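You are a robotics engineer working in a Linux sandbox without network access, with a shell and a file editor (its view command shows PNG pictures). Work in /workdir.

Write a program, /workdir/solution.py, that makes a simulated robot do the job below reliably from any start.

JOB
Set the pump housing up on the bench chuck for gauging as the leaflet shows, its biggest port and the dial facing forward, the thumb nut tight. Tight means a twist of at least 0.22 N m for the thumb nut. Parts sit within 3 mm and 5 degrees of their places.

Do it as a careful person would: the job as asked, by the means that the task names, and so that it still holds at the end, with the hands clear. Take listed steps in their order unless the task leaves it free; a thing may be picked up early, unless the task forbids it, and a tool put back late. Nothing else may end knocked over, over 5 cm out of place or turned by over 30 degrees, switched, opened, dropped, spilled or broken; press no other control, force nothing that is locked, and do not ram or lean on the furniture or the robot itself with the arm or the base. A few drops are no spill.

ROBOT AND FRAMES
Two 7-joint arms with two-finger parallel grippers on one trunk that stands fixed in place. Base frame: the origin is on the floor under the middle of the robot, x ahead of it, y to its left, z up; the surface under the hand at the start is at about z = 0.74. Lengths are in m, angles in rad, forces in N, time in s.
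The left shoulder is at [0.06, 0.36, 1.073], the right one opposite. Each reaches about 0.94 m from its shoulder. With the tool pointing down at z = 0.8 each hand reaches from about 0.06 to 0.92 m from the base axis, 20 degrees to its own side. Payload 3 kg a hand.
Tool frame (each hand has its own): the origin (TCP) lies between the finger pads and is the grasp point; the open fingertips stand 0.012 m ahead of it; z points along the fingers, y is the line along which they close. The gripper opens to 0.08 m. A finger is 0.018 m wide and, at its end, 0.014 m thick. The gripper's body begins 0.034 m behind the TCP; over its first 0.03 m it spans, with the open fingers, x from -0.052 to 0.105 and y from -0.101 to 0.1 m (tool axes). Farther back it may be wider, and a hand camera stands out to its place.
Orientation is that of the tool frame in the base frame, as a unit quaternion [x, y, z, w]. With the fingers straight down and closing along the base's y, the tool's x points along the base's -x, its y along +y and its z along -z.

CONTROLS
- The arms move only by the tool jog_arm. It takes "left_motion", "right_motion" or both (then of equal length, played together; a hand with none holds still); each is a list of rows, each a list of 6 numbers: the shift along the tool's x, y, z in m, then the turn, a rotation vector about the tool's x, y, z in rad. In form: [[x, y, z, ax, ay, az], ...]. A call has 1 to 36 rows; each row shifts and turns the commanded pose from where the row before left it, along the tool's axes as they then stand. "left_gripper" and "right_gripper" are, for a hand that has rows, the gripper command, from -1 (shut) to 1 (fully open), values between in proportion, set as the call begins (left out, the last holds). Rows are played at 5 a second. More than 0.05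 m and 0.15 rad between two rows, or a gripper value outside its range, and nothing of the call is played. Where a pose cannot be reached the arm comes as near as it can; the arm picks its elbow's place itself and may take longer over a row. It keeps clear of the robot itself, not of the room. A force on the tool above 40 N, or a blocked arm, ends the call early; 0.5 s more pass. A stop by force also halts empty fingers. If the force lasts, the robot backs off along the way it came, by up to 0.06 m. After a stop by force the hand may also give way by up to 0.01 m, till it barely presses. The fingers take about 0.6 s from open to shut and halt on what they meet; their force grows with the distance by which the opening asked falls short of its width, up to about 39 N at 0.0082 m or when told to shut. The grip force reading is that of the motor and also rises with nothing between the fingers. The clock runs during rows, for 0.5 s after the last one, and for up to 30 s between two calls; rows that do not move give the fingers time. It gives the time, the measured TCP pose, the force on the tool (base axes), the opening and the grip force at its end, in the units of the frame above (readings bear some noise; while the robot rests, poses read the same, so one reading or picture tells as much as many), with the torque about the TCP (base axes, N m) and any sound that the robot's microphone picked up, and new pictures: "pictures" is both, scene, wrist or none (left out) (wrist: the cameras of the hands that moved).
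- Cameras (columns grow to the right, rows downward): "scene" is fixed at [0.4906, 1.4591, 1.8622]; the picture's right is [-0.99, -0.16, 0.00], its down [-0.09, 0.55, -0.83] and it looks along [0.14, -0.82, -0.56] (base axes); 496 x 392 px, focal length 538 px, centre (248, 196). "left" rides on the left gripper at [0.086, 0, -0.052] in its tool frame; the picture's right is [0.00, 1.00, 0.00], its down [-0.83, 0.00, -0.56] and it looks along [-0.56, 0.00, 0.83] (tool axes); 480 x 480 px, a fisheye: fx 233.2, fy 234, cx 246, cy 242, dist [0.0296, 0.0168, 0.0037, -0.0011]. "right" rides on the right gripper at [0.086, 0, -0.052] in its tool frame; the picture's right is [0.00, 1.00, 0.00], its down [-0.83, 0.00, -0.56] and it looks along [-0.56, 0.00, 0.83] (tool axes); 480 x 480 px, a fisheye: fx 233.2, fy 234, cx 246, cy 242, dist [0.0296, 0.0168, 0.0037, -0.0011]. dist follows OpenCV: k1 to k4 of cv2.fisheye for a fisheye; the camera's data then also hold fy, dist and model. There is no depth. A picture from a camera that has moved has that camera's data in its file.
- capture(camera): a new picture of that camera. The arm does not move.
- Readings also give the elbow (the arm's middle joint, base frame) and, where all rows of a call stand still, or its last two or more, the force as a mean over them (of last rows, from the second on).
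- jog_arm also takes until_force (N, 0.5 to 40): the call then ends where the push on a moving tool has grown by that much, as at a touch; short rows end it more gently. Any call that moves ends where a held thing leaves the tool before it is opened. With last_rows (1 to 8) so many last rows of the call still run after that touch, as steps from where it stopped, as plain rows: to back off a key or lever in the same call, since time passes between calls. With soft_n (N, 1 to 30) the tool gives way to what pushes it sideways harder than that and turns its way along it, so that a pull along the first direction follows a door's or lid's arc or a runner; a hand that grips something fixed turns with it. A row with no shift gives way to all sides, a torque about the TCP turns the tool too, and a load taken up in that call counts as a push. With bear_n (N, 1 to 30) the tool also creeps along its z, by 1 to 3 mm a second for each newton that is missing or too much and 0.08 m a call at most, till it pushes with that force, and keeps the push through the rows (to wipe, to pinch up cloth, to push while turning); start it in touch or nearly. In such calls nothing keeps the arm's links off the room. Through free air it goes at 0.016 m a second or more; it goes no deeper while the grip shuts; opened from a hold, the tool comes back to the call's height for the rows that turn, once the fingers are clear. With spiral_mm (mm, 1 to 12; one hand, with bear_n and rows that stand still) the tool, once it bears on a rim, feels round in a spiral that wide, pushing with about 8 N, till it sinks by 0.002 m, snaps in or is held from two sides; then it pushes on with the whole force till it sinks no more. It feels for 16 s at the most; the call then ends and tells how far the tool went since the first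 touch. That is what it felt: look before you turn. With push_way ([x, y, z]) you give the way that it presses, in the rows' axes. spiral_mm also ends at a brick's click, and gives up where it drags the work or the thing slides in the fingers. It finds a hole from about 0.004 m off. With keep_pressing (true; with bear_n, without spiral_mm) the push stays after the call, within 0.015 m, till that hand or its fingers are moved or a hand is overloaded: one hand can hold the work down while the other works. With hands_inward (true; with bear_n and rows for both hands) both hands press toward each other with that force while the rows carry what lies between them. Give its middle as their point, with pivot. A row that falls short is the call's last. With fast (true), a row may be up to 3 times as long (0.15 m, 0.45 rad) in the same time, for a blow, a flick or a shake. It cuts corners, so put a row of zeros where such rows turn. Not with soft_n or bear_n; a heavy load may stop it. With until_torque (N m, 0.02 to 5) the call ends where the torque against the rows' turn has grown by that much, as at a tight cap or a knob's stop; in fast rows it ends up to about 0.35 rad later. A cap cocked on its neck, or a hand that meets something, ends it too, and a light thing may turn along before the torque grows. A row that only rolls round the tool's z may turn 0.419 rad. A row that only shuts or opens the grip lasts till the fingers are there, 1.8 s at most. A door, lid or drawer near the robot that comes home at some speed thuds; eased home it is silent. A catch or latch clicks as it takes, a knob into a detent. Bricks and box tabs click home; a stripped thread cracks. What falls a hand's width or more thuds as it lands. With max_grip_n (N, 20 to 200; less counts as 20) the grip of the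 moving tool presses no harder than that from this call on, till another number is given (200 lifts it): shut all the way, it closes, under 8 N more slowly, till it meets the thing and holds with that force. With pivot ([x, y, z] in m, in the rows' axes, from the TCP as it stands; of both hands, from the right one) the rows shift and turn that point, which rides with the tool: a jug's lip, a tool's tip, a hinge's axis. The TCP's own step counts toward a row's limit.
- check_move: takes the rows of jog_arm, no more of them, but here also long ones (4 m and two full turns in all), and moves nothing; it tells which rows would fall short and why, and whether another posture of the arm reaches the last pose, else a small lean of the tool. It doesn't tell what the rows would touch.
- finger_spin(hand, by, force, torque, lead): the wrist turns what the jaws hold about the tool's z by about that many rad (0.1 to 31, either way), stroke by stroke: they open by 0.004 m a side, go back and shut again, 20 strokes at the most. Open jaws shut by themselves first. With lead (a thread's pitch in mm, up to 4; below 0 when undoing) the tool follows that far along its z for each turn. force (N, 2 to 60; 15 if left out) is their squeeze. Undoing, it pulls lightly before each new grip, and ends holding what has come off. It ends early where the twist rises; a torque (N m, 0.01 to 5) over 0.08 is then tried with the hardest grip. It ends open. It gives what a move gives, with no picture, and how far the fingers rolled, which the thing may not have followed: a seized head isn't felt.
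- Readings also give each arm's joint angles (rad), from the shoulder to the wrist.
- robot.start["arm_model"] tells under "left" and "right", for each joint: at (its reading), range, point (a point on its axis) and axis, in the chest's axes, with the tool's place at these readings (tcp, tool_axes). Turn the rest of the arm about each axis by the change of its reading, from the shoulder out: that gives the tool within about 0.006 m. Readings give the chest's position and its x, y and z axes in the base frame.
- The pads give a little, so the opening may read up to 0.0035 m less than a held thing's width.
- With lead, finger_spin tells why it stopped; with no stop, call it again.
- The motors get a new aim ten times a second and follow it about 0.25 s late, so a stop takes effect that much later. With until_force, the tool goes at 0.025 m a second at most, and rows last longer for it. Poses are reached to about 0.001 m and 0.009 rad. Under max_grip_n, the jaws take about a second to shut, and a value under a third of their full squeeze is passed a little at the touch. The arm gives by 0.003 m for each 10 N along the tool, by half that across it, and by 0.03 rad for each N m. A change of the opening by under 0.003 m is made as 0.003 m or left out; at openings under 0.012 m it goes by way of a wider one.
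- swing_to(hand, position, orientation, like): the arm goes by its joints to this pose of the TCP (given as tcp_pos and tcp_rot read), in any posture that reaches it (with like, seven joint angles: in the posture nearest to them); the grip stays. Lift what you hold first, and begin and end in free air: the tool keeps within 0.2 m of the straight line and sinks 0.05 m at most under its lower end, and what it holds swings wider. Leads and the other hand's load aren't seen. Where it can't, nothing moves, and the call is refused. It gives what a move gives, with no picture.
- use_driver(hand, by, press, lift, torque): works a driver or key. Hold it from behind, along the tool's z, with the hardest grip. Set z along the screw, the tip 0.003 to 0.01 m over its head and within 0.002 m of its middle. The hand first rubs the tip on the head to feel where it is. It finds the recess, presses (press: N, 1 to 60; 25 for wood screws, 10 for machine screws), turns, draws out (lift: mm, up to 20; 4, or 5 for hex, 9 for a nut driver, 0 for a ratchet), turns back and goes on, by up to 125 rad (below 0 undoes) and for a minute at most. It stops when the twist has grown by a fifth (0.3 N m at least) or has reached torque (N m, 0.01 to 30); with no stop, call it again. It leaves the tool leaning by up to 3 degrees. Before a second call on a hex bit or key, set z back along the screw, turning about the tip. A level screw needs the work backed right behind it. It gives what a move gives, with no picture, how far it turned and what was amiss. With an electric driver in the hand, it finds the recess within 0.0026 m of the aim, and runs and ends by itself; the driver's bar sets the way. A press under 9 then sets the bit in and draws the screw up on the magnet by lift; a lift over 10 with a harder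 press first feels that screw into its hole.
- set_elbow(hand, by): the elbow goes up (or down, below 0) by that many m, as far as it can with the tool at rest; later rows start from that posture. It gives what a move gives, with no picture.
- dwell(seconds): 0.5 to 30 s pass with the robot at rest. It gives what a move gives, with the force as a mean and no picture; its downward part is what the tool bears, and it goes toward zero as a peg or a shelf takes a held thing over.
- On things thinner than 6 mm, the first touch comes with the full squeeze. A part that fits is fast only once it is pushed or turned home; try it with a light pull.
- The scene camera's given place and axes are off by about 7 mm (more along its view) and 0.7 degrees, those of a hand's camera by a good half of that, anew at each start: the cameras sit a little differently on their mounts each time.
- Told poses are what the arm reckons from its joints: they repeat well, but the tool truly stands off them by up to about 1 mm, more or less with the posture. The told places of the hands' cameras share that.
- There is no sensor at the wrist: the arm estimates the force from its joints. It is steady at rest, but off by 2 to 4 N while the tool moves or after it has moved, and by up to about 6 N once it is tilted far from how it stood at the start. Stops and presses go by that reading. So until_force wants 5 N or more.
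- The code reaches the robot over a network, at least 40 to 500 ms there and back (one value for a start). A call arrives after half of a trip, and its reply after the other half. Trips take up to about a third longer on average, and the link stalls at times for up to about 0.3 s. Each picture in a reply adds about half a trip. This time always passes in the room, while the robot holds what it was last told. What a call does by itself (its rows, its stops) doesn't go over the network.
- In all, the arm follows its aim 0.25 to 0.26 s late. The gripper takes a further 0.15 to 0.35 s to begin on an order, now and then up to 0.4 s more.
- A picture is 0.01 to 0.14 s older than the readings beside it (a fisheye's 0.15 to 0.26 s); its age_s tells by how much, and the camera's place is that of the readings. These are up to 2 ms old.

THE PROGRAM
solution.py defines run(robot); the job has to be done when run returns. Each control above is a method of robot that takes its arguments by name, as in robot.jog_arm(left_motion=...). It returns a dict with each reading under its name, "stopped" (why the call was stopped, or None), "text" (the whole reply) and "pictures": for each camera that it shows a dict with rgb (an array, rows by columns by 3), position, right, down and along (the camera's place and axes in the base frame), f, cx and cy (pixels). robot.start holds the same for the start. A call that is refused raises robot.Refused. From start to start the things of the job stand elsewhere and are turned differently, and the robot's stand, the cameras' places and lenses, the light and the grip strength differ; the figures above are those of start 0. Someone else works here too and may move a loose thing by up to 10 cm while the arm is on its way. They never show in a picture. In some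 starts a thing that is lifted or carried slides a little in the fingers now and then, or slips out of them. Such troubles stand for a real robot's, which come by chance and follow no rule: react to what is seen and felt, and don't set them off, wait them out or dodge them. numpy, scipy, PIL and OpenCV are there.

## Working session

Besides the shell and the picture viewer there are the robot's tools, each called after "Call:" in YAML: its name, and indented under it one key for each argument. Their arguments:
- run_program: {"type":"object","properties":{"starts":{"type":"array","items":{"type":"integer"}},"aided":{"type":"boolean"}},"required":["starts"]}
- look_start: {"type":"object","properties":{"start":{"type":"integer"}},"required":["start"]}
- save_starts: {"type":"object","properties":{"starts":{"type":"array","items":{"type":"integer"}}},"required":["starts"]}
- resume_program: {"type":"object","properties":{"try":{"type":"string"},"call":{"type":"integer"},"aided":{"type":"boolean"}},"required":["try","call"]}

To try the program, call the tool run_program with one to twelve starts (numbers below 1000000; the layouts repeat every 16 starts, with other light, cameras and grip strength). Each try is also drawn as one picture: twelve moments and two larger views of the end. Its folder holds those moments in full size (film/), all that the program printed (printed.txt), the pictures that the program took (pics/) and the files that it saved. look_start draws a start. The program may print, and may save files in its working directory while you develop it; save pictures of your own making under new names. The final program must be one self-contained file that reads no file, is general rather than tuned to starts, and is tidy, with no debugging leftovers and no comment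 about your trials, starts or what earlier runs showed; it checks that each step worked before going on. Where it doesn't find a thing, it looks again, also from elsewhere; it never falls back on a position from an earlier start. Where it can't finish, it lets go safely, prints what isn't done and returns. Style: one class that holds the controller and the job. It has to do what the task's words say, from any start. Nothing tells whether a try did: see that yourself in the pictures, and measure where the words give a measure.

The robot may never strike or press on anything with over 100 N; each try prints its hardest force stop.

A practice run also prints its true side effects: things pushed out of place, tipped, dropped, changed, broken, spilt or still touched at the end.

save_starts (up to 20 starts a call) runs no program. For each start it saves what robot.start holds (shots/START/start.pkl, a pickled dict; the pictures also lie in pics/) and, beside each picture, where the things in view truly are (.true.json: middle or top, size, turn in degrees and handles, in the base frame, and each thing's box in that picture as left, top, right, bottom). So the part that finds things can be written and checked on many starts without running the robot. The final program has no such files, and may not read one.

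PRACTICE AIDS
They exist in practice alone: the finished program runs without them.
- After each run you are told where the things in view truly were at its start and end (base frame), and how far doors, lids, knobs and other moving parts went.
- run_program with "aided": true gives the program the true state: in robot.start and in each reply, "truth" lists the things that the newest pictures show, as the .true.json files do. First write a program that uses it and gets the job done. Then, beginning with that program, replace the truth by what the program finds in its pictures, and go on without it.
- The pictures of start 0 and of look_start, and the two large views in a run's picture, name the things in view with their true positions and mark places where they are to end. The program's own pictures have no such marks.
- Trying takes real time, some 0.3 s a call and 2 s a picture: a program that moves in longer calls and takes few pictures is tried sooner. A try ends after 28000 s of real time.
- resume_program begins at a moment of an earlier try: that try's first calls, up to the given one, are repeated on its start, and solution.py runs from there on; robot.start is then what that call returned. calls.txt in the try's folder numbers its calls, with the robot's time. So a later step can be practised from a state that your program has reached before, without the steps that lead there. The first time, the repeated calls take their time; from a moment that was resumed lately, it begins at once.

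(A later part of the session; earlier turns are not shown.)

```bash
cd /workdir; cat src/a_geometry.py src/b_models.py
```

```text
"""Sets a pump housing up on a bench chuck for gauging.

The parts are found by fitting edge models to the pictures of the hand cameras. Each part is
picked up, lined up with its seat in one picture that shows both, pressed home and checked.
"""
from functools import lru_cache
from itertools import compress, product
from types import SimpleNamespace

import cv2
import numpy as np
from numpy.lib.stride_tricks import sliding_window_view
from scipy.optimize import least_squares
from scipy.spatial import ConvexHull
from scipy.spatial.transform import Rotation

MM = 0.001
DEGREE = np.pi / 180
X, Y, Z = np.eye(3)


# ---------------------------------------------------------------- frames

def unit(vector):
    vector = np.asarray(vector, float)
    return vector / (np.linalg.norm(vector, axis=-1, keepdims=True) + 1e-12)


def frame(position=(0, 0, 0), rotation=None):
    pose = np.eye(4)
    pose[:3, 3] = position
    if rotation is not None:
        pose[:3, :3] = rotation
    return pose


def turn(vector):
    return cv2.Rodrigues(np.array(vector, float))[0]


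def turn_vector(rotation):
    return Rotation.from_matrix(rotation[:3, :3]).as_rotvec()


def twist(step):
    return frame(step[:3], turn(step[3:]))


def inverse(pose):
    return frame(-pose[:3, :3].T @ pose[:3, 3], pose[:3, :3].T)


def transform(pose, points):
    return np.asarray(points) @ pose[:3, :3].T + pose[:3, 3]


def shifted(pose, offset):
    return frame(pose[:3, 3] + offset, pose[:3, :3])


def level(x, y, z, degrees=0):
    return frame((x, y, z), turn(Z * degrees * DEGREE))


def axes_along(z, y):
    """The rotation whose z is as given and whose y is as near to the given one as can be."""
    z = unit(z)
    x = unit(np.cross(y, z))
    return np.column_stack([x, np.cross(z, x), z])


def swing(start, end):
    """The shortest turn that takes one direction to another, as a rotation vector."""
    axis = np.cross(start, end)
    return unit(axis) * np.arctan2(np.linalg.norm(axis), start @ end)


def gap(first, second):
    """The distance and the angle between two poses."""
    return (np.linalg.norm(first[:3, 3] - second[:3, 3]),
            np.linalg.norm(turn_vector(first[:3, :3].T @ second[:3, :3])))


# ---------------------------------------------------------------- shapes (drawn in mm)
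# An edge point is a row: place, direction, the way to its darker side (or zeros), and the
# signed radius of the rod whose outline it stands for (or zero).

def edge_rows(places, directions, dark=0.0, radius=0.0):
    ones = np.ones_like(places)
    return np.hstack([places * MM, directions * ones, dark * ones, radius * MM * ones[:, :1]])


def line(start, end, count, dark=0.0, trim=0.15, radius=0.0):
    start, end = np.array(start, float), np.array(end, float)
    places = start + np.linspace(trim, 1 - trim, count)[:, None] * (end - start)
    return edge_rows(places, unit(end - start), dark, radius)


def rod(start, end, radius, count):
    return np.vstack([line(start, end, count, trim=0, radius=side * radius) for side in (1, -1)])


def ring(centre, radius, count, dark=0, span=(0, 360), axes=np.eye(3)):
    """A circle; dark is 1 where it is darker outside and -1 where it is darker inside."""
    angles = (span[0] + (np.arange(count) + 0.5) / count * (span[1] - span[0])) * DEGREE
    outward = np.outer(np.cos(angles), axes[:, 0]) + np.outer(np.sin(angles), axes[:, 1])
    return edge_rows(centre + radius * outward, np.cross(axes[:, 2], outward), dark * outward)


def outline(corners, z, counts, dark=0, trim=0.15):
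    """The sides of a level polygon whose corners run counter-clockwise."""
    points = [np.array([*corner, z], float) for corner in corners]
    return np.vstack([line(a, b, count, dark * np.cross(unit(b - a), Z), trim)
                      for a, b, count in zip(points, points[1:] + points[:1], counts)])


def rectangle(x0, x1, y0, y1, degrees=0):
    return np.array([[x0, y0], [x1, y0], [x1, y1], [x0, y1]]) @ turn(Z * degrees * DEGREE)[:2, :2].T


def polar(radius, degrees, z):
    return np.array([radius * np.cos(degrees * DEGREE), radius * np.sin(degrees * DEGREE), z])


def prism(corners, low, high):
    return np.array([[*corner, z] for corner in corners for z in (low, high)], float)


def box(x0, x1, y0, y1, low, high):
    return prism(rectangle(x0, x1, y0, y1), low, high)


def cylinder(start, end, radius, sides=12):
    axes = axes_along(np.subtract(end, start), (0.3, 0.9, 0.1))
    rim = np.array([axes @ polar(radius, 360 * k / sides, 0) for k in range(sides)])
    return np.vstack([rim + start, rim + end])


def skin_points(hull, spacing):
    points = []
    for corners in hull.points[hull.simplices]:
        count = int(2 * np.linalg.norm(corners - corners[[1, 2, 0]], axis=1).max() / spacing) + 1
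        a, b = np.tril_indices(count + 1)
        points.append(np.column_stack([count - a, a - b, b]) @ corners / count)
    points = np.vstack(points)
    kept = np.unique(np.round(points / spacing), axis=0, return_index=True)[1]
    return np.vstack([hull.points[hull.vertices], points[kept]])


def make_shape(solids, edges=(), colours=(), spacing=8):
    """A body made of convex solids, each given by its corners, with the edges that it shows."""
    hulls = [ConvexHull(corners * MM) for corners in solids]
    planes = [np.unique(hull.equations.round(6) + 0.0, axis=0) for hull in hulls]
    corners = np.vstack(solids) * MM
    centre = (corners.min(0) + corners.max(0)) / 2
    return SimpleNamespace(
        planes=np.vstack(planes), starts=np.cumsum([0] + [len(group) for group in planes[:-1]]),
        skin=np.vstack([skin_points(hull, spacing * MM) for hull in hulls]),
        edges=np.vstack(edges) if len(edges) else None, colours=colours, centre=centre, sights={},
        radius=np.linalg.norm(corners - centre, axis=1).max())


def distance_to(shape, points):
    """A lower bound on how far points, in the shape's frame, are from it."""
    heights = points @ shape.planes[:, :3].T + shape.planes[:, 3]
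    return np.maximum.reduceat(heights, shape.starts, axis=-1).min(-1)


def screened(shape, points, eye, grow):
    """Which points, in the shape's frame, it hides from the eye if it is so much thicker."""
    normals = shape.planes[:, :3].T
    height = points @ normals + (shape.planes[:, 3] - grow)
    slope = (eye - points) @ normals
    crossing = -height / np.where(np.abs(slope) < 1e-12, 1e-12, slope)
    enters = np.maximum.reduceat(np.where(slope < 0, crossing, 0), shape.starts, axis=-1)
    leaves = np.minimum.reduceat(np.where(slope < 0, 1, crossing), shape.starts, axis=-1)
    return (np.maximum(enters, 0) < np.minimum(leaves, 1)).any(-1)


PLATE_TOP, CHUCK_TOP, JAW_SEAT, JAW_TOP = 15.3, 73.5, 37.0, 16.3
POST_Y, POST_SHOULDER = -97.0, 225.5
HOUSING_FLOOR, HOUSING_TOP = 34.0, 88.0
ARM_TOP, ARM_REACH = 14.1, 97.0
REST_TOP, DIAL_OVER_SEAT, NUT_THREAD = 50.0, 34.3, 7.5
SLOTS = (-60, 60, 180)
FEET = (-124.2, -14.4, 97.4)
FACING = axes_along(X, Y)


def chuck_shape():
    """The chuck with its plate and post; the origin lies on the bench under its middle."""
    plate = rectangle(-83.7, 83.7, -129.4, 89.0)
    square = rectangle(-6, 6, POST_Y - 6, POST_Y + 6)
    post = [np.array([0, POST_Y, POST_SHOULDER + z]) for z in (-POST_SHOULDER, -40, -4, 0, 15, 26, 29)]
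    solids = [prism(plate, 0, PLATE_TOP), cylinder((0, 0, 0), Z * 28.8, 74.2, 20),
              cylinder((0, 0, 0), Z * CHUCK_TOP, 53.4, 20), cylinder(post[0], post[3], 12.9),
              cylinder(post[0], post[0] + Z * 30, 18), cylinder(post[3], post[6], 3.9, 8),
              prism(square, POST_SHOULDER, POST_SHOULDER + 11.4)]
    edges = [outline(plate, PLATE_TOP, (12,) * 4), ring(Z * 28.8, 74.2, 36), ring(Z * CHUCK_TOP, 53.4, 40),
             rod(post[1], post[2], 12.9, 6), ring(post[3], 12.8, 24), rod(post[4], post[5], 3.95, 5),
             ring(post[6], 3.0, 8), outline(square, POST_SHOULDER, (3,) * 4, trim=0.25)]
    edges += [ring((x, y, 16.9), 7.83, 10, -1) for x in (-70, 70) for y in (-115, 75)]
    for slot in SLOTS:
        edges.append(outline(rectangle(12.15, 52, -10.65, 10.65, slot), CHUCK_TOP, (12, 0, 12, 8), -1))
        edges.append(ring(polar(-41, slot, CHUCK_TOP), 5.05, 8))
        solids += [cylinder(polar(radius, slot, CHUCK_TOP), polar(radius, slot, CHUCK_TOP + 10), 3.2, 6)
                   for radius in (JAW_SEAT - 9, JAW_SEAT + 9)]
    return make_shape(solids, edges, ['grey'], 12)


def jaw_shape():
    """A top jaw; the origin lies under it between the holes and x points to the nose."""
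    body = [(-18, -10.3), (25.85, -10.3), (31.8, 0), (25.85, 10.3), (-18, 10.3)]
    nose = [polar(-17.4, angle, 0)[:2] + (JAW_SEAT, 0) for angle in range(-30, 31, 15)]
    nose += [(28.5, -2.5), (28.5, 2.5)]
    edges = [outline(body, z, (10, 3, 3, 10, 6)) for z in (0, JAW_TOP)]
    edges += [line((*corner, 0), (*corner, JAW_TOP), 3, trim=0.25) for corner in body]
    edges += [ring((x, 0, z), 3.7, 14, -1) for x in (-9, 9) for z in (0, JAW_TOP)]
    edges += [outline(nose, 28.2, (2,) * 7, trim=0.25)]
    edges += [line((*nose[k], JAW_TOP), (*nose[k], 28.2), 3, trim=0.25) for k in (0, 4)]
    return make_shape([prism(body, 0, JAW_TOP), prism(nose, JAW_TOP, 28.2)], edges, ['grey'], 5)


def housing_shape():
    """The pump housing; the origin lies under its bore and the biggest port faces -x."""
    holes = (-164.5, -132.5, -67.5, 22.6, 107.5)
    top = Z * HOUSING_TOP
    solids = [np.vstack([prism(rectangle(36.9, 45.3, -12, 12, angle), 46, HOUSING_TOP),
                         prism(rectangle(36.9, 40.2, -10.7, 10.7, angle), 12, 13)]) for angle in range(0, 360, 30)]
    solids += [cylinder((0, 0, 0), Z * 12, 29.1), cylinder(Z * 12, Z * HOUSING_FLOOR, 41),
               prism(rectangle(44, 59, -14, 14, 85), 45, 78), prism(rectangle(44, 53, -11, 11, 127), 42, 76)]
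    edges = [ring(top, 36.8, 48), ring(Z * HOUSING_FLOOR, 18.8, 16), ring(Z * HOUSING_FLOOR, 36.2, 20),
             ring(Z * 0, 29.1, 24), ring(Z * 0, 18.8, 20), ring(Z * 12, 41.9, 24), rod(Z * 52, Z * 84, 47.5, 3)]
    for angle, following in zip(holes, holes[1:] + (holes[0] + 360,)):
        edges.append(ring(polar(44.5, angle, HOUSING_TOP), 1.95, 10, -1))
        edges.append(ring(polar(44.5, angle, HOUSING_TOP), 6.0, 5, span=(angle - 45, angle + 45)))
        if following - angle > 40:
            edges.append(ring(top, 47.15, int(following - angle) // 7, span=(angle + 13, following - 13)))
    for angle in FEET:
        foot = polar(47.25, angle, 0)
        solids.append(cylinder(foot, foot + Z * 35, 12.65, 8))
        edges += [ring(foot, 12.65, 12), ring(foot, 3.85, 8, -1), rod(foot + Z * 4, foot + Z * 31, 12.65, 3)]
    for angle, z, out, radius in ((179.6, 55.2, 63.1, 18.2), (-100.4, 59.8, 63.3, 16.5), (-9.8, 50.8, 59.4, 11.5),
                                  (-150.2, 39.8, 59.4, 10.9), (172.1, 22, 52.5, 8.4), (151, 75.2, 57.4, 7.1)):
        mouth, outward = polar(out, angle, z), polar(1, angle, 0)
        solids.append(cylinder(polar(42, angle, z), mouth, radius, 8))
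        edges.append(ring(mouth, radius, int(radius), axes=axes_along(outward, Z)))
        if radius > 15:
            edges += [ring(mouth, 10.9, 8, axes=axes_along(outward, Z)),
                      rod(mouth - 9 * outward, mouth - 2 * outward, radius, 2)]
    return make_shape(solids, edges, ['grey'], 10)


def disc_shape():
    return make_shape([cylinder((0, 0, 0), Z * 17.2, 36.1, 20), cylinder((0, 0, 0), Z * 69.5, 11.75)],
                      [ring(Z * 17.2, 36.15, 40), ring(Z * 1.7, 36.1, 32), rod(Z * 6, Z * 14, 36.15, 3),
                       ring(Z * 18.3, 11.85, 16), ring(Z * 69.5, 11.6, 16), rod(Z * 23, Z * 66, 11.8, 10)], ['red'])


def arm_shape():
    """The gauge arm; the origin lies under the square hole and x points to the round one."""
    bar = rectangle(-14.9, 111.4, -12.9, 12.9)
    edges = [outline(bar, z, (20, 5, 20, 5), trim=0.1) for z in (0, ARM_TOP)]
    edges += [outline(rectangle(-7.55, 7.55, -7.55, 7.55), ARM_TOP, (8,) * 4, 1),
              ring((ARM_REACH, 0, ARM_TOP), 4.0, 12)]
    edges += [line((*corner, 0), (*corner, ARM_TOP), 2, trim=0.3) for corner in bar]
    return make_shape([prism(bar, 0, ARM_TOP)], edges, ['blue'])


def nut_shape():
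    return make_shape([cylinder(Z * 12.9, Z * 28.1, 16.4, 16), cylinder((0, 0, 0), Z * 13, 10.3)],
                      [ring(Z * 28.1, 4.45, 12), ring(Z * 28.1, 16.4, 36), ring(Z * 12.9, 16.4, 24),
                       rod(Z * 15, Z * 26, 16.8, 4), ring(Z * 0, 10.3, 20), ring(Z * 0, 4.4, 10),
                       ring(Z * 12.8, 10.4, 14), rod(Z * 2, Z * 11, 10.3, 3)], ['black', 'yellow'], 5)


def dial_shape():
    """The dial gauge; the origin lies on the stem's axis in the middle and the face looks along -x."""
    solids = [np.vstack([cylinder(X * -12.1, X * -5.5, 26, 20), cylinder(X * -11.2, X * -5.5, 27.8, 20)]),
              np.vstack([cylinder(X * -5.5, X * 9, 27, 20), cylinder(X * -5.5, X * 10.9, 25, 20)]),
              cylinder(Z * -53.6, Z * 34.4, 3.8, 8), cylinder(Z * -DIAL_OVER_SEAT, Z * -20, 7.3, 8),
              cylinder(Z * -79, Z * -20, 1.9, 6)]
    edges = [ring(X * x, radius, count, dark, axes=FACING) for x, radius, count, dark in (
        (-12.1, 25.27, 48, 1), (-11.2, 28.4, 30, -1), (-5.4, 27.1, 30, 0), (9, 27.05, 24, 0), (10.9, 25.05, 30, 0))]
    edges += [rod(X * -2, X * 7, 27.05, 2), ring(Z * 34.4, 3.95, 8), ring(Z * -DIAL_OVER_SEAT, 7.4, 8),
              rod(Z * -36, Z * -52, 3.9, 6), rod(Z * -57, Z * -76, 2, 6)]
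    return make_shape(solids, edges, ['grey'], 6)


def rest_shape():
    block = rectangle(-30, 30, -35, 35)
    edges = [outline(block, z, (8,) * 4) for z in (0, REST_TOP)]
    edges += [line((*corner, 0), (*corner, REST_TOP), 5) for corner in block]
    return make_shape([prism(block, 0, REST_TOP)], edges, ['yellow'], 10)


def leaflet_shape():
    """The leaflet's stand; the origin lies under the middle of its front edge."""
    face = [(0, -210, 0), (0, 210, 0), (140, 210, 262), (140, -210, 262)]
    edges = [line(face[k], face[(k + 1) % 4], count, trim=0.04) for k, count in enumerate((40, 20, 20, 20))]
    return make_shape([np.array(face + [(200, -210, 0), (200, 210, 0)], float)], edges, ['grey'], 40)


@lru_cache(maxsize=None)
def finger_shape(opening):
    """Both fingers, opened by so many mm, in the tool's frame."""
    tip = box(-9.5, 9.5, 0, 14, -8, 12)
    shank = np.vstack([box(-10.5, 10.5, 5, 15, -8, -7), box(-10.5, 10.5, 5, 27, -36, -24)])
    return make_shape([(corners + Y * opening / 2) * (1, side, 1) for corners in (tip, shank)
                       for side in (1, -1)], spacing=6)


SHAPES = dict(chuck=chuck_shape(), jaw=jaw_shape(), housing=housing_shape(), disc=disc_shape(),
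              arm=arm_shape(), nut=nut_shape(), dial=dial_shape(), rest=rest_shape(),
              leaflet=leaflet_shape())
GRIPPER = make_shape([np.vstack([box(-21, 21, -101, 101, -35, -34), box(-32, 32, -103, 101, -105, -80)]),
                      box(-53, -26, -18, 18, -78, -36)], spacing=10)
WRIST = make_shape([box(70, 107, -15, 15, -82, -43), cylinder((25, 0, -92), (75, 0, -72), 7, 6),
                    cylinder(Z * -105, Z * -265, 47), box(-42, 42, 25, 90, -146, -105),
                    box(-8, 8, -98, -40, -126, -105)], spacing=12)
HAND_POINTS = np.vstack([GRIPPER.skin, WRIST.skin])
HAND_HULL = np.vstack([HAND_POINTS[ConvexHull(HAND_POINTS).vertices], box(-9.5, 9.5, -14, 14, -8, 12) * MM])
```

```bash
cd /workdir; cat src/c_vision.py src/d_grasps.py
```

```text
# ---------------------------------------------------------------- seeing

MOUNT = frame((0.086, 0, -0.052), axes_along(turn(Y * -34.2 * DEGREE) @ Z, -X))
# Log ratios of red and of blue to green, less those of the bench.
HUES = dict(bench=(0, 0), grey=(0.32, 0.19), red=(1.3, -0.05), blue=(-0.4, 0.7), yellow=(0.62, -0.25))
ROUGH = ((9, 3.0), (6, 2.0))
FINE = ((4, 1.5), (3, 0.8), (2.5, 0.5), (2, 0.5))
WINDOW = 10


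def project(view, points):
    """The pixels of points that are given in the camera's frame."""
    off_axis = np.hypot(points[..., 0], points[..., 1]) + 1e-12
    angle = np.arctan2(off_axis, points[..., 2])
    scale = angle * np.polyval(view.lens, angle ** 2) / off_axis
    return view.middle + view.focal * points[..., :2] * scale[..., None]


def sight_lines(view, pixels):
    """The directions, in the base frame, in which pixels look."""
    flat = (pixels - view.middle) / view.focal
    bent = np.linalg.norm(flat, axis=-1, keepdims=True) + 1e-12
    angle = bent
    for _ in range(8):
        angle = bent / np.polyval(view.lens, angle ** 2)
    return np.concatenate([np.sin(angle) * flat / bent, np.cos(angle)], -1) @ view.camera[:3, :3].T


def at_height(view, directions, height):
    eye = view.camera[:3, 3]
    return eye + directions * ((height - eye[2]) / np.minimum(directions[..., 2], -1e-3))[..., None]


def in_picture(view, pixels):
    return ((np.linalg.norm(pixels - view.middle, axis=-1) < 1.1 * view.focal[0])
            & (pixels > 5).all(-1) & (pixels < np.array(view.image.shape[1::-1]) - 6).all(-1))


def sample(image, pixels):
    pixels = pixels.astype(np.float32)
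    return cv2.remap(image, pixels[..., 0], pixels[..., 1], cv2.INTER_CUBIC, borderMode=cv2.BORDER_REPLICATE)


def tones(image):
    """Per pixel: the log ratios of red and of blue to green, and the log of green."""
    logs = np.log(cv2.GaussianBlur(image, (0, 0), 0.7) + 4)
    return np.dstack([logs[..., 0] - logs[..., 1], logs[..., 2] - logs[..., 1], logs[..., 1]])


def colour_mask(view, colours):
    if not view.masks:
        relative = tones(view.image) - view.bench_tone
        nearest = np.argmin([((relative[..., :2] - hue) ** 2).sum(-1) for hue in HUES.values()], 0)
        view.masks = {name: nearest == index for index, name in enumerate(HUES)}
        view.masks['black'] = view.masks['grey'] & (relative[..., 2] < -0.2)
    return np.any([view.masks[colour] for colour in colours], 0)


def edge_places(shape, eye):
    """Where the edge points lie for an eye in the shape's frame."""
    places, along, radius = shape.edges[:, :3], shape.edges[:, 3:6], shape.edges[:, 9:]
    toward = eye - places
    toward -= along * (toward * along).sum(-1, keepdims=True)
    share = np.minimum(np.abs(radius) / (np.linalg.norm(toward, axis=-1, keepdims=True) + 1e-9), 0.99)
    toward = unit(toward)
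    return places + np.abs(radius) * share * toward + radius * np.sqrt(1 - share ** 2) * np.cross(along, toward)


def edges_in_sight(shape, eye):
    return ~screened(shape, edge_places(shape, eye), eye, -0.3 * MM)


def edges_roughly_in_sight(shape, eye):
    direction = tuple(np.round(unit(eye - shape.centre) * 8))
    if direction not in shape.sights:
        shape.sights[direction] = edges_in_sight(shape, shape.centre + unit(direction) * (0.2 + shape.radius))
    return shape.sights[direction]


def covered(view, points, covers):
    """Which points are hidden by the hand or by the covers, a list of shapes with their poses."""
    hidden = np.zeros(len(points), bool)
    for shape, pose in view.hand_parts + covers:
        back = inverse(pose)
        hidden |= screened(shape, transform(back, points), transform(back, view.camera[:3, 3]), 0.8 * MM)
    return hidden


def find_edges(view, shape, pose, covers, reach):
    """Looks across each visible edge point, up to reach pixels away, for the picture's edge."""
    relative = inverse(view.camera) @ pose
    eye = inverse(relative)[:3, 3]
    places, seen = edge_places(shape, eye), edges_in_sight(shape, eye)
    facing = seen.sum()
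    pixels = project(view, transform(relative, places))
    seen &= in_picture(view, pixels)
    seen[seen] = ~covered(view, transform(pose, places[seen]), covers)
    if seen.sum() < 8:
        return None
    places, pixels, edges = places[seen], pixels[seen], shape.edges[seen]
    along, dark = (project(view, transform(relative, places + 1e-4 * edges[:, k:k + 3])) - pixels for k in (3, 6))
    along = unit(along)
    across = along[:, ::-1] * (-1, 1)
    sense = np.sign((dark * across).sum(1).round(9))[:, None]
    steps = np.arange(-reach - 1, reach + 1.01, 0.5)
    strips = [sample(view.image, pixels[:, None] + steps[:, None] * across[:, None] + side * along[:, None])
              for side in (-1, 0, 1)]
    profile = sum(strips) / 3
    slope = profile[:, 2:] - profile[:, :-2]
    brightness = profile.mean((1, 2))[:, None] + 15
    strength = np.sqrt((slope ** 2).mean(2)) / brightness * (slope.sum(2) * sense <= 0)
    skew = np.sqrt(((strips[2] - strips[0])[:, 1:-1] ** 2).mean(2)) / 2 / brightness
    steps = steps[1:-1]
    peaks = (strength[:, 1:-1] >= strength[:, :-2]) & (strength[:, 1:-1] > strength[:, 2:])
    merit = peaks * strength[:, 1:-1] * np.exp(-(steps[1:-1] / reach) ** 2)
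    rows, best = np.arange(len(places)), merit.argmax(1) + 1
    before, peak, after = (strength[rows, best + k] for k in (-1, 0, 1))
    found = merit.max(1) > 0
    offset = found * (steps[best] + 0.25 * (before - after) / np.minimum(before - 2 * peak + after, -1e-9))
    weight = found * np.clip((peak - 0.015) / 0.05, 0, 1) * np.clip(2 - 2.5 * skew[rows, best] / (peak + 1e-9), 0, 1)
    return SimpleNamespace(places=places, across=across, goal=(pixels * across).sum(1) + offset,
                           offset=offset, weight=weight, share=seen.sum() / facing)


def adjust(views, shape, arrange, spread, covers, rounds):
    """Finds the numbers for which the shape's edges best meet those in the pictures.

    arrange(numbers) gives the cameras' poses and the shape's; spread is how far each number
    is expected to be from zero.
    """
    numbers = np.zeros(len(spread))
    stiffness = np.diag((1.2 / np.asarray(spread)) ** 2)
    for reach, tolerance in rounds:
        cameras, pose = arrange(numbers)
        for view, camera in zip(views, cameras):
            view.camera = camera
        matches = [find_edges(view, shape, pose, covers, reach) for view in views]
        if not any(matches):
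            break

        def misses(trial):
            cameras, pose = arrange(trial)
            return np.concatenate([
                (project(view, transform(inverse(camera) @ pose, match.places)) * match.across).sum(1) - match.goal
                for view, camera, match in zip(views, cameras, matches) if match])

        weight = np.concatenate([match.weight for match in matches if match])
        miss = misses(numbers)
        slopes = np.column_stack([(misses(numbers + 1e-6 * one) - miss) / 1e-6 for one in np.eye(len(numbers))])
        step = np.zeros(len(numbers))
        for _ in range(6):
            trust = weight / (1 + ((miss + slopes @ step) / tolerance) ** 2)
            step = -np.linalg.solve(slopes.T @ (slopes * trust[:, None]) + stiffness,
                                    slopes.T @ (trust * miss) + stiffness @ numbers)
        numbers = numbers + step
    return numbers


def fit(views, shape, pose, spread, covers, rounds=FINE, pivot=None):
    """The pose, near the given one, that suits the pictures; spread is in mm and degrees."""
    if pivot is None:
        pivot = frame(transform(pose, shape.centre))
    local = inverse(pivot) @ pose
    cameras = [view.camera for view in views]
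    numbers = adjust(views, shape, lambda step: (cameras, pivot @ twist(step) @ local),
                     np.multiply(spread, (MM, MM, MM, DEGREE, DEGREE, DEGREE)), covers, rounds)
    return pivot @ twist(numbers) @ local


def bare_pixels(view, shape, pose, covers):
    """The pixels of points spread over the shape that nothing hides, and their share of all."""
    points = transform(pose, shape.skin[::1 + len(shape.skin) // 200])
    pixels = project(view, transform(inverse(view.camera), points))
    bare = in_picture(view, pixels) & ~covered(view, points, covers)
    return pixels[bare].round().astype(int), bare.mean()


def apparent_size(view, shape, pose):
    return shape.radius * view.focal[0] / np.linalg.norm(transform(pose, shape.centre) - view.camera[:3, 3])


def exposure(view, shape, pose, covers):
    """From 0 to 1, how well a picture would show the shape at this pose."""
    return bare_pixels(view, shape, pose, covers)[1] * np.tanh(apparent_size(view, shape, pose) / 16)


def likeness(view, shape, pose, covers):
    """From 0 to 1, how well the picture bears out edges and colour of the shape at this pose."""
    match = find_edges(view, shape, pose, covers, 2)
    if match is None:
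        return 0.0
    edges = np.mean(match.weight * np.exp(-0.5 * (match.offset / 0.8) ** 2)) * min(1, match.share / 0.5)
    columns, rows = bare_pixels(view, shape, pose, covers)[0].T
    return edges * min(1, colour_mask(view, shape.colours)[rows, columns].sum() / max(len(rows), 1) / 0.38)


def distinct(shape, entries, count):
    """The best of some scored poses, without those that are much like a better one."""
    chosen = []
    for score, pose in sorted(entries, key=lambda entry: -entry[0])[:20 * count]:
        if all(np.max(np.divide(gap(pose, other), (0.3 * shape.radius, 0.3))) > 1 for _, other in chosen):
            chosen.append((score, pose))
    return chosen[:count]


def edge_layers(view, axes, step, half):
    """A small plain picture round a sight line, as 8 layers of edges by their direction and 16
    more that also tell which side is darker."""
    fine = int(np.ceil(step * view.focal[0] / 1.5))
    size = 2 * half + 1
    ticks = ((np.arange(size * fine) + 0.5) / fine - 0.5 - half) * step
    directions = ticks[None, :, None] * axes[:, 0] + ticks[:, None, None] * axes[:, 1] + axes[:, 2]
    patch = sample(view.image, project(view, directions @ view.camera[:3, :3]))
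    patch = cv2.resize(patch, (size, size), interpolation=cv2.INTER_AREA)
    right, down = (cv2.Sobel(patch, cv2.CV_32F, k, 1 - k) / 8 for k in (1, 0))
    whole = np.sqrt((right ** 2 + down ** 2).mean(2)) + 1e-6
    firm = np.clip((whole / (cv2.blur(patch.mean(2), (7, 7)) + 15) - 0.015) / 0.05, 0, 1)
    firm *= whole / cv2.dilate(whole, np.ones((3, 3)))
    layers = np.zeros((25, size, size), np.float32)
    for k in range(8):
        slope = right * np.float32(np.cos(k * np.pi / 8)) + down * np.float32(np.sin(k * np.pi / 8))
        layers[k] = firm * (np.sqrt((slope ** 2).mean(2)) / whole) ** 8
        layers[k + 8] = layers[k] * (slope.sum(2) < 0)
        layers[k + 16] = layers[k] - layers[k + 8]
    return np.array([(layer + cv2.dilate(layer, np.ones((3, 3)))) / 2 for layer in layers])


def scan(view, shape, stances, seed):
    """Slides each stance, a pose of the shape at its height, over the picture round a point;
    gives the best score of each and where the shape's centre then lies."""
    eye = view.camera[:3, 3]
    axes = axes_along(seed - eye, (0.6, 0.8, 0))
    step = shape.radius / 24 / np.linalg.norm(seed - eye)
    span = 32
    windows = sliding_window_view(edge_layers(view, axes, step, span + WINDOW), (2 * WINDOW + 1,) * 2, (1, 2))
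    rotations = stances[:, :3, :3]
    heights = (rotations @ shape.centre + stances[:, :3, 3])[:, 2]
    origins = at_height(view, np.tile(axes[:, 2], (len(stances), 1)), heights) - rotations @ shape.centre
    eyes = (eye - origins)[:, None] @ rotations
    places, seen = edge_places(shape, eyes), np.array([edges_roughly_in_sight(shape, one[0]) for one in eyes])

    def flatten(points):
        local = (points @ rotations.transpose(0, 2, 1) + (origins - eye)[:, None]) @ axes
        return local[..., :2] / np.maximum(local[..., 2:], 1e-3) / step

    pixels = flatten(places)
    along, dark = (flatten(places + 1e-4 * shape.edges[:, k:k + 3]) - pixels for k in (3, 6))
    across = along[..., ::-1] * (-1, 1)
    sense = np.sign((dark * across).sum(-1).round(12))
    layer = np.round(np.arctan2(across[..., 1], across[..., 0]) * 8 / np.pi).astype(int)
    layer = np.where(sense == 0, layer % 8, 8 + (layer + 8 * (sense < 0)) % 16)
    seen &= (np.abs(pixels) < span).all(-1)
    pixels = np.clip(pixels.round().astype(int) + span, 0, 2 * span)
    scores = np.array([windows[k[ok], at[ok, 1], at[ok, 0]].sum(0).ravel() / (ok.sum() + 10)
                       for k, at, ok in zip(layer, pixels, seen)])
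    down, right = (np.array(np.divmod(scores.argmax(1), 2 * WINDOW + 1)) - WINDOW) * step
    return scores.max(1), at_height(view, np.column_stack([right, down, np.ones(len(right))]) @ axes.T, heights)


def search(view, shape, stances, around, within, covers, spread, tries=10):
    """The poses of the shape that the picture suggests near a place, the likeliest first."""
    stances = np.array(stances)
    height = np.median([transform(stance, shape.centre)[2] for stance in stances])
    mask = cv2.erode(colour_mask(view, shape.colours).astype(np.uint8), np.ones((2, 2)))
    pixels = np.argwhere(mask[::2, ::2])[:, ::-1] * 2.0
    points = at_height(view, sight_lines(view, pixels[in_picture(view, pixels)]), height)
    points = points[np.linalg.norm(points[:, :2] - around[:2], axis=1) < within]
    points = points[::1 + len(points) // 6000]
    points = points[~covered(view, points, covers)]
    cell = shape.radius * WINDOW / 15
    cells, counts = np.unique(np.round(points[:, :2] / cell), axis=0, return_counts=True)
    guesses = []

    def best_guesses(seeds, count):
        for seed in seeds:
            scores, centres = scan(view, shape, stances, seed)
            guesses.extend((scores[k], frame(centres[k] - stances[k, :3, :3] @ shape.centre, stances[k, :3, :3]))
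                           for k in np.argsort(-scores)[:12])
        return [pose for _, pose in distinct(shape, guesses, count)]

    leads = best_guesses([np.array([x, y, height]) for x, y in cells[counts > 1] * cell], tries // 2)
    found = []
    for pose in best_guesses([transform(lead, shape.centre) for lead in leads], tries):
        reach = int(np.clip(apparent_size(view, shape, pose) / 8, 4, 16))
        pose = fit([view], shape, pose, spread, covers, ((reach, reach / 3),) * 2 + FINE)
        found.append((likeness(view, shape, pose, covers), pose))
    return distinct(shape, found, tries)


def make_view(picture, tool, opening, mount, bench_tone):
    return SimpleNamespace(
        image=cv2.GaussianBlur(picture['rgb'].astype(np.float32), (0, 0), 0.6), masks={}, tool=tool,
        camera=tool @ mount, focal=np.array([picture['f'], picture['fy']]), bench_tone=bench_tone,
        middle=np.array([picture['cx'], picture['cy']], float), lens=[*picture['dist'][::-1], 1],
        hand_parts=[(GRIPPER, tool), (finger_shape(round(opening)), tool)])


# ---------------------------------------------------------------- ways to hold and to lay the parts

ALL_ROUND = range(-180, 180, 5)
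# For each way that a part can lie, the direction in its own frame that then points up.
UPS = dict(jaw=[Z, X, Y, -Y, (0.3, 0, -0.95)], disc=[Z, X, (0.9, 0, -0.43)], arm=[Z, Y, X], nut=[Z, X, -Z],
           dial=[Z, -X, X, (0, 0.96, 0.29), (0, -0.96, 0.29)], rest=[Z], leaflet=[Z], chuck=[Z],
           housing=[Z, -Z, *(unit(polar(1, angle, rise)) for angle, rise in (
               (-144, 0.13), (-49, 0.06), (130, 0.04), (111, 0.42), (40, -0.04), (9, 0.48), (-95, 0), (-34, 0.39),
               (0, 0), (171, 0), (75, 0.14)))])
ROUND = ('disc', 'nut')


def lying(kind, up, height, turns):
    """The poses, one for each turn, of a part that lies over the origin with this side up."""
    shape = SHAPES[kind]
    rotation = axes_along(up, Y if abs(up[1]) < 0.5 else X).T
    offset = -(rotation @ shape.centre) * (1, 1, 0) - Z * (shape.skin @ rotation[2]).min()
    if up[2] == 1:
        offset = Z * (REST_TOP + DIAL_OVER_SEAT) * MM * (kind == 'dial')
    return [level(0, 0, height, degrees) @ frame(offset, rotation) for degrees in turns]


def uprightness(pose):
    """1 for a part that stands upright, 0 for one on its side and -1 for one upside down."""
    return round(pose[2, 2])


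def tips_home(kind, up):
    """Whether a part that is let go somewhat tilted still comes to lie with this side up."""
    return kind in ROUND or (kind == 'jaw' and up[0] == 0)


def settled(kind, pose, height):
    """The pose into which a part tips when it is let go on the bench."""
    pose, up = max(product(lookalikes(kind, pose), UPS[kind]), key=lambda pair: pair[0][2, :3] @ unit(pair[1]))
    rotation = turn(swing(pose[:3, :3] @ unit(up), Z)) @ pose[:3, :3]
    place = transform(pose, SHAPES[kind].centre) - rotation @ SHAPES[kind].centre
    return frame((*place[:2], lying(kind, up, height, [0])[0][2, 3]), rotation)


def lookalikes(kind, pose):
    """The poses that differ from this one only by the turn of a round part about its axis."""
    return [pose @ level(0, 0, 0, degrees) for degrees in range(0, 360, 15 if kind in ROUND else 360)]


def pinches(point, closing, width, leans, backs=(0,), toward=-Z, cost=0.0, room=7):
    """Tool poses, in a part's frame, that close across a point along an axis. The fingers lean
    about that axis, stand back from the point and open by room to each side; all in mm."""
    grasps = []
    for lean in leans:
        along = turn(closing * lean * DEGREE) @ toward
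        for back in backs:
            for side in (1, -1):
                pose = frame((np.array(point) - back * along) * MM, axes_along(along, side * closing))
                grasps.append(SimpleNamespace(pose=pose, width=width, opening=min(80, round(width + 2 * room)),
                                              cost=cost + 0.03 * (back - backs[0]), hull=transform(pose, HAND_HULL)))
    return grasps


def fitting_grasps():
    """The grasps with which parts are put on their seats."""
    grasps = {kind: [] for kind in ('jaw', 'housing', 'disc', 'arm', 'nut', 'dial')}
    for x, cost in ((5, 0), (-6, 0.4), (15, 0.4)):
        for room, extra in ((7, 0), (3.5, 0.3)):
            grasps['jaw'] += pinches((x, 0, 11), Y, 20.6, range(-60, 61, 10), (3.5, 6.5), cost=cost + extra, room=room)
    for angle, cost in ((45, 0), (55, 0.05), (-35, 0), (-45, 0.05), (-10, 0.1), (125, 0.2)):
        grasps['housing'] += pinches(polar(42, angle, 78), polar(1, angle, 0), 11.5, range(-20, 21, 10),
                                     cost=cost, room=5.5)
    grasps['disc'] += pinches(Z * 60, Y, 23.1, range(-40, 41, 10))
    grasps['nut'] += pinches(Z * 21, Y, 33, (0,))
    for x, cost in ((35, 0), (50, 0.2), (22, 0.2), (70, 0.5), (90, 0.8)):
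        grasps['arm'] += pinches((x, 0, 11), Y, 25.8, range(-30, 31, 10), (3.5, 6.5), cost=cost)
    for tilt in (0, -15, 15, -30, 30):
        roll = turn(X * tilt * DEGREE)
        grasps['dial'] += pinches((0, 0, 0), roll @ Y, 56, range(-80, 81, 10), (0, 4, 8), roll @ -Z, abs(tilt) / 60)
    grasps['dial'] += pinches((0, 0, 0), X, 23, range(-70, 71, 10), (3,), cost=0.8)
    return grasps


def turning_grasps():
    """Further grasps, with which parts are only turned over or moved to a free place."""
    grasps = {kind: [] for kind in GRASPS}
    for x in (-8, 6, 18):
        grasps['jaw'] += pinches((x, 0, 8), Y, 20.6, ALL_ROUND[::2], (6, 10), room=4)
        grasps['jaw'] += pinches((min(x, 8), 0, 8), Z, JAW_TOP, ALL_ROUND[::2], (4, 9), toward=X, room=4)
        for askew in (turn(X * degrees * DEGREE) for degrees in (-10, 10)):
            grasps['jaw'] += pinches((x, 0, 8), askew @ Y, 22, range(-30, 31, 10), (10,), askew @ -Z, 0.5, 4)
    grasps['jaw'] += pinches((6.9, 0, 8), X, 49.8, ALL_ROUND, (5, 8, 11), cost=0.3, room=5)
    for angle in range(0, 360, 10):
        grasps['housing'] += pinches(polar(42, angle, 80), polar(1, angle, 0), 11.5, range(-50, 51, 10), room=5.5)
    for angle in FEET:
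        grasps['housing'] += pinches(polar(50, angle, 10), polar(1, angle + 90, 0), 25.3, range(-70, 71, 10), (0, 3), Z)
    for z in (58, 40):
        grasps['disc'] += pinches(Z * z, Y, 23.1, range(-130, 131, 10), (0, 5))
    for z in (20.5, 15):
        grasps['nut'] += pinches(Z * z, Y, 33, ALL_ROUND, (1, 4, 7), room=5)
    grasps['nut'] += pinches(Z * 14, Z, 28.1, range(-45, 46, 5), (1, 4), -X, 0.3, 5)
    for angle, toward in product(range(0, 180, 15), (X, -X)):
        grasps['dial'] += pinches((0, 0, 0), turn(X * angle * DEGREE) @ Y, 55, range(-45, 46, 15), (5, 10), toward, 0, 5)
    grasps['dial'] += pinches((0, 0, 0), X, 23, ALL_ROUND[::2], (3, 10), cost=0.3)
    for x in (0, 48, 96):
        grasps['arm'] += pinches((x, 0, 7), Y, 25.8, ALL_ROUND[::2], (3, 7.5, 10))
        grasps['arm'] += pinches((x, 0, 7), Z, ARM_TOP, ALL_ROUND[::2], (3, 6), toward=X)
    return grasps


def workable(grasps):
    """Only the grasps in which the open hand comes on without touching the part."""
    def clear(shape, grasp):
        fingers = transform(grasp.pose, finger_shape(grasp.opening).skin)
        return (distance_to(GRIPPER, transform(inverse(grasp.pose), shape.skin)).min() > 3 * MM
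                and all(distance_to(shape, fingers - back * MM * grasp.pose[:3, 2]).min() > MM for back in (0, 12)))

    return {kind: [grasp for grasp in options if clear(SHAPES[kind], grasp)] for kind, options in grasps.items()}


GRASPS = workable(fitting_grasps())
ALL_GRASPS = {kind: GRASPS[kind] + more for kind, more in workable(turning_grasps()).items()}
```

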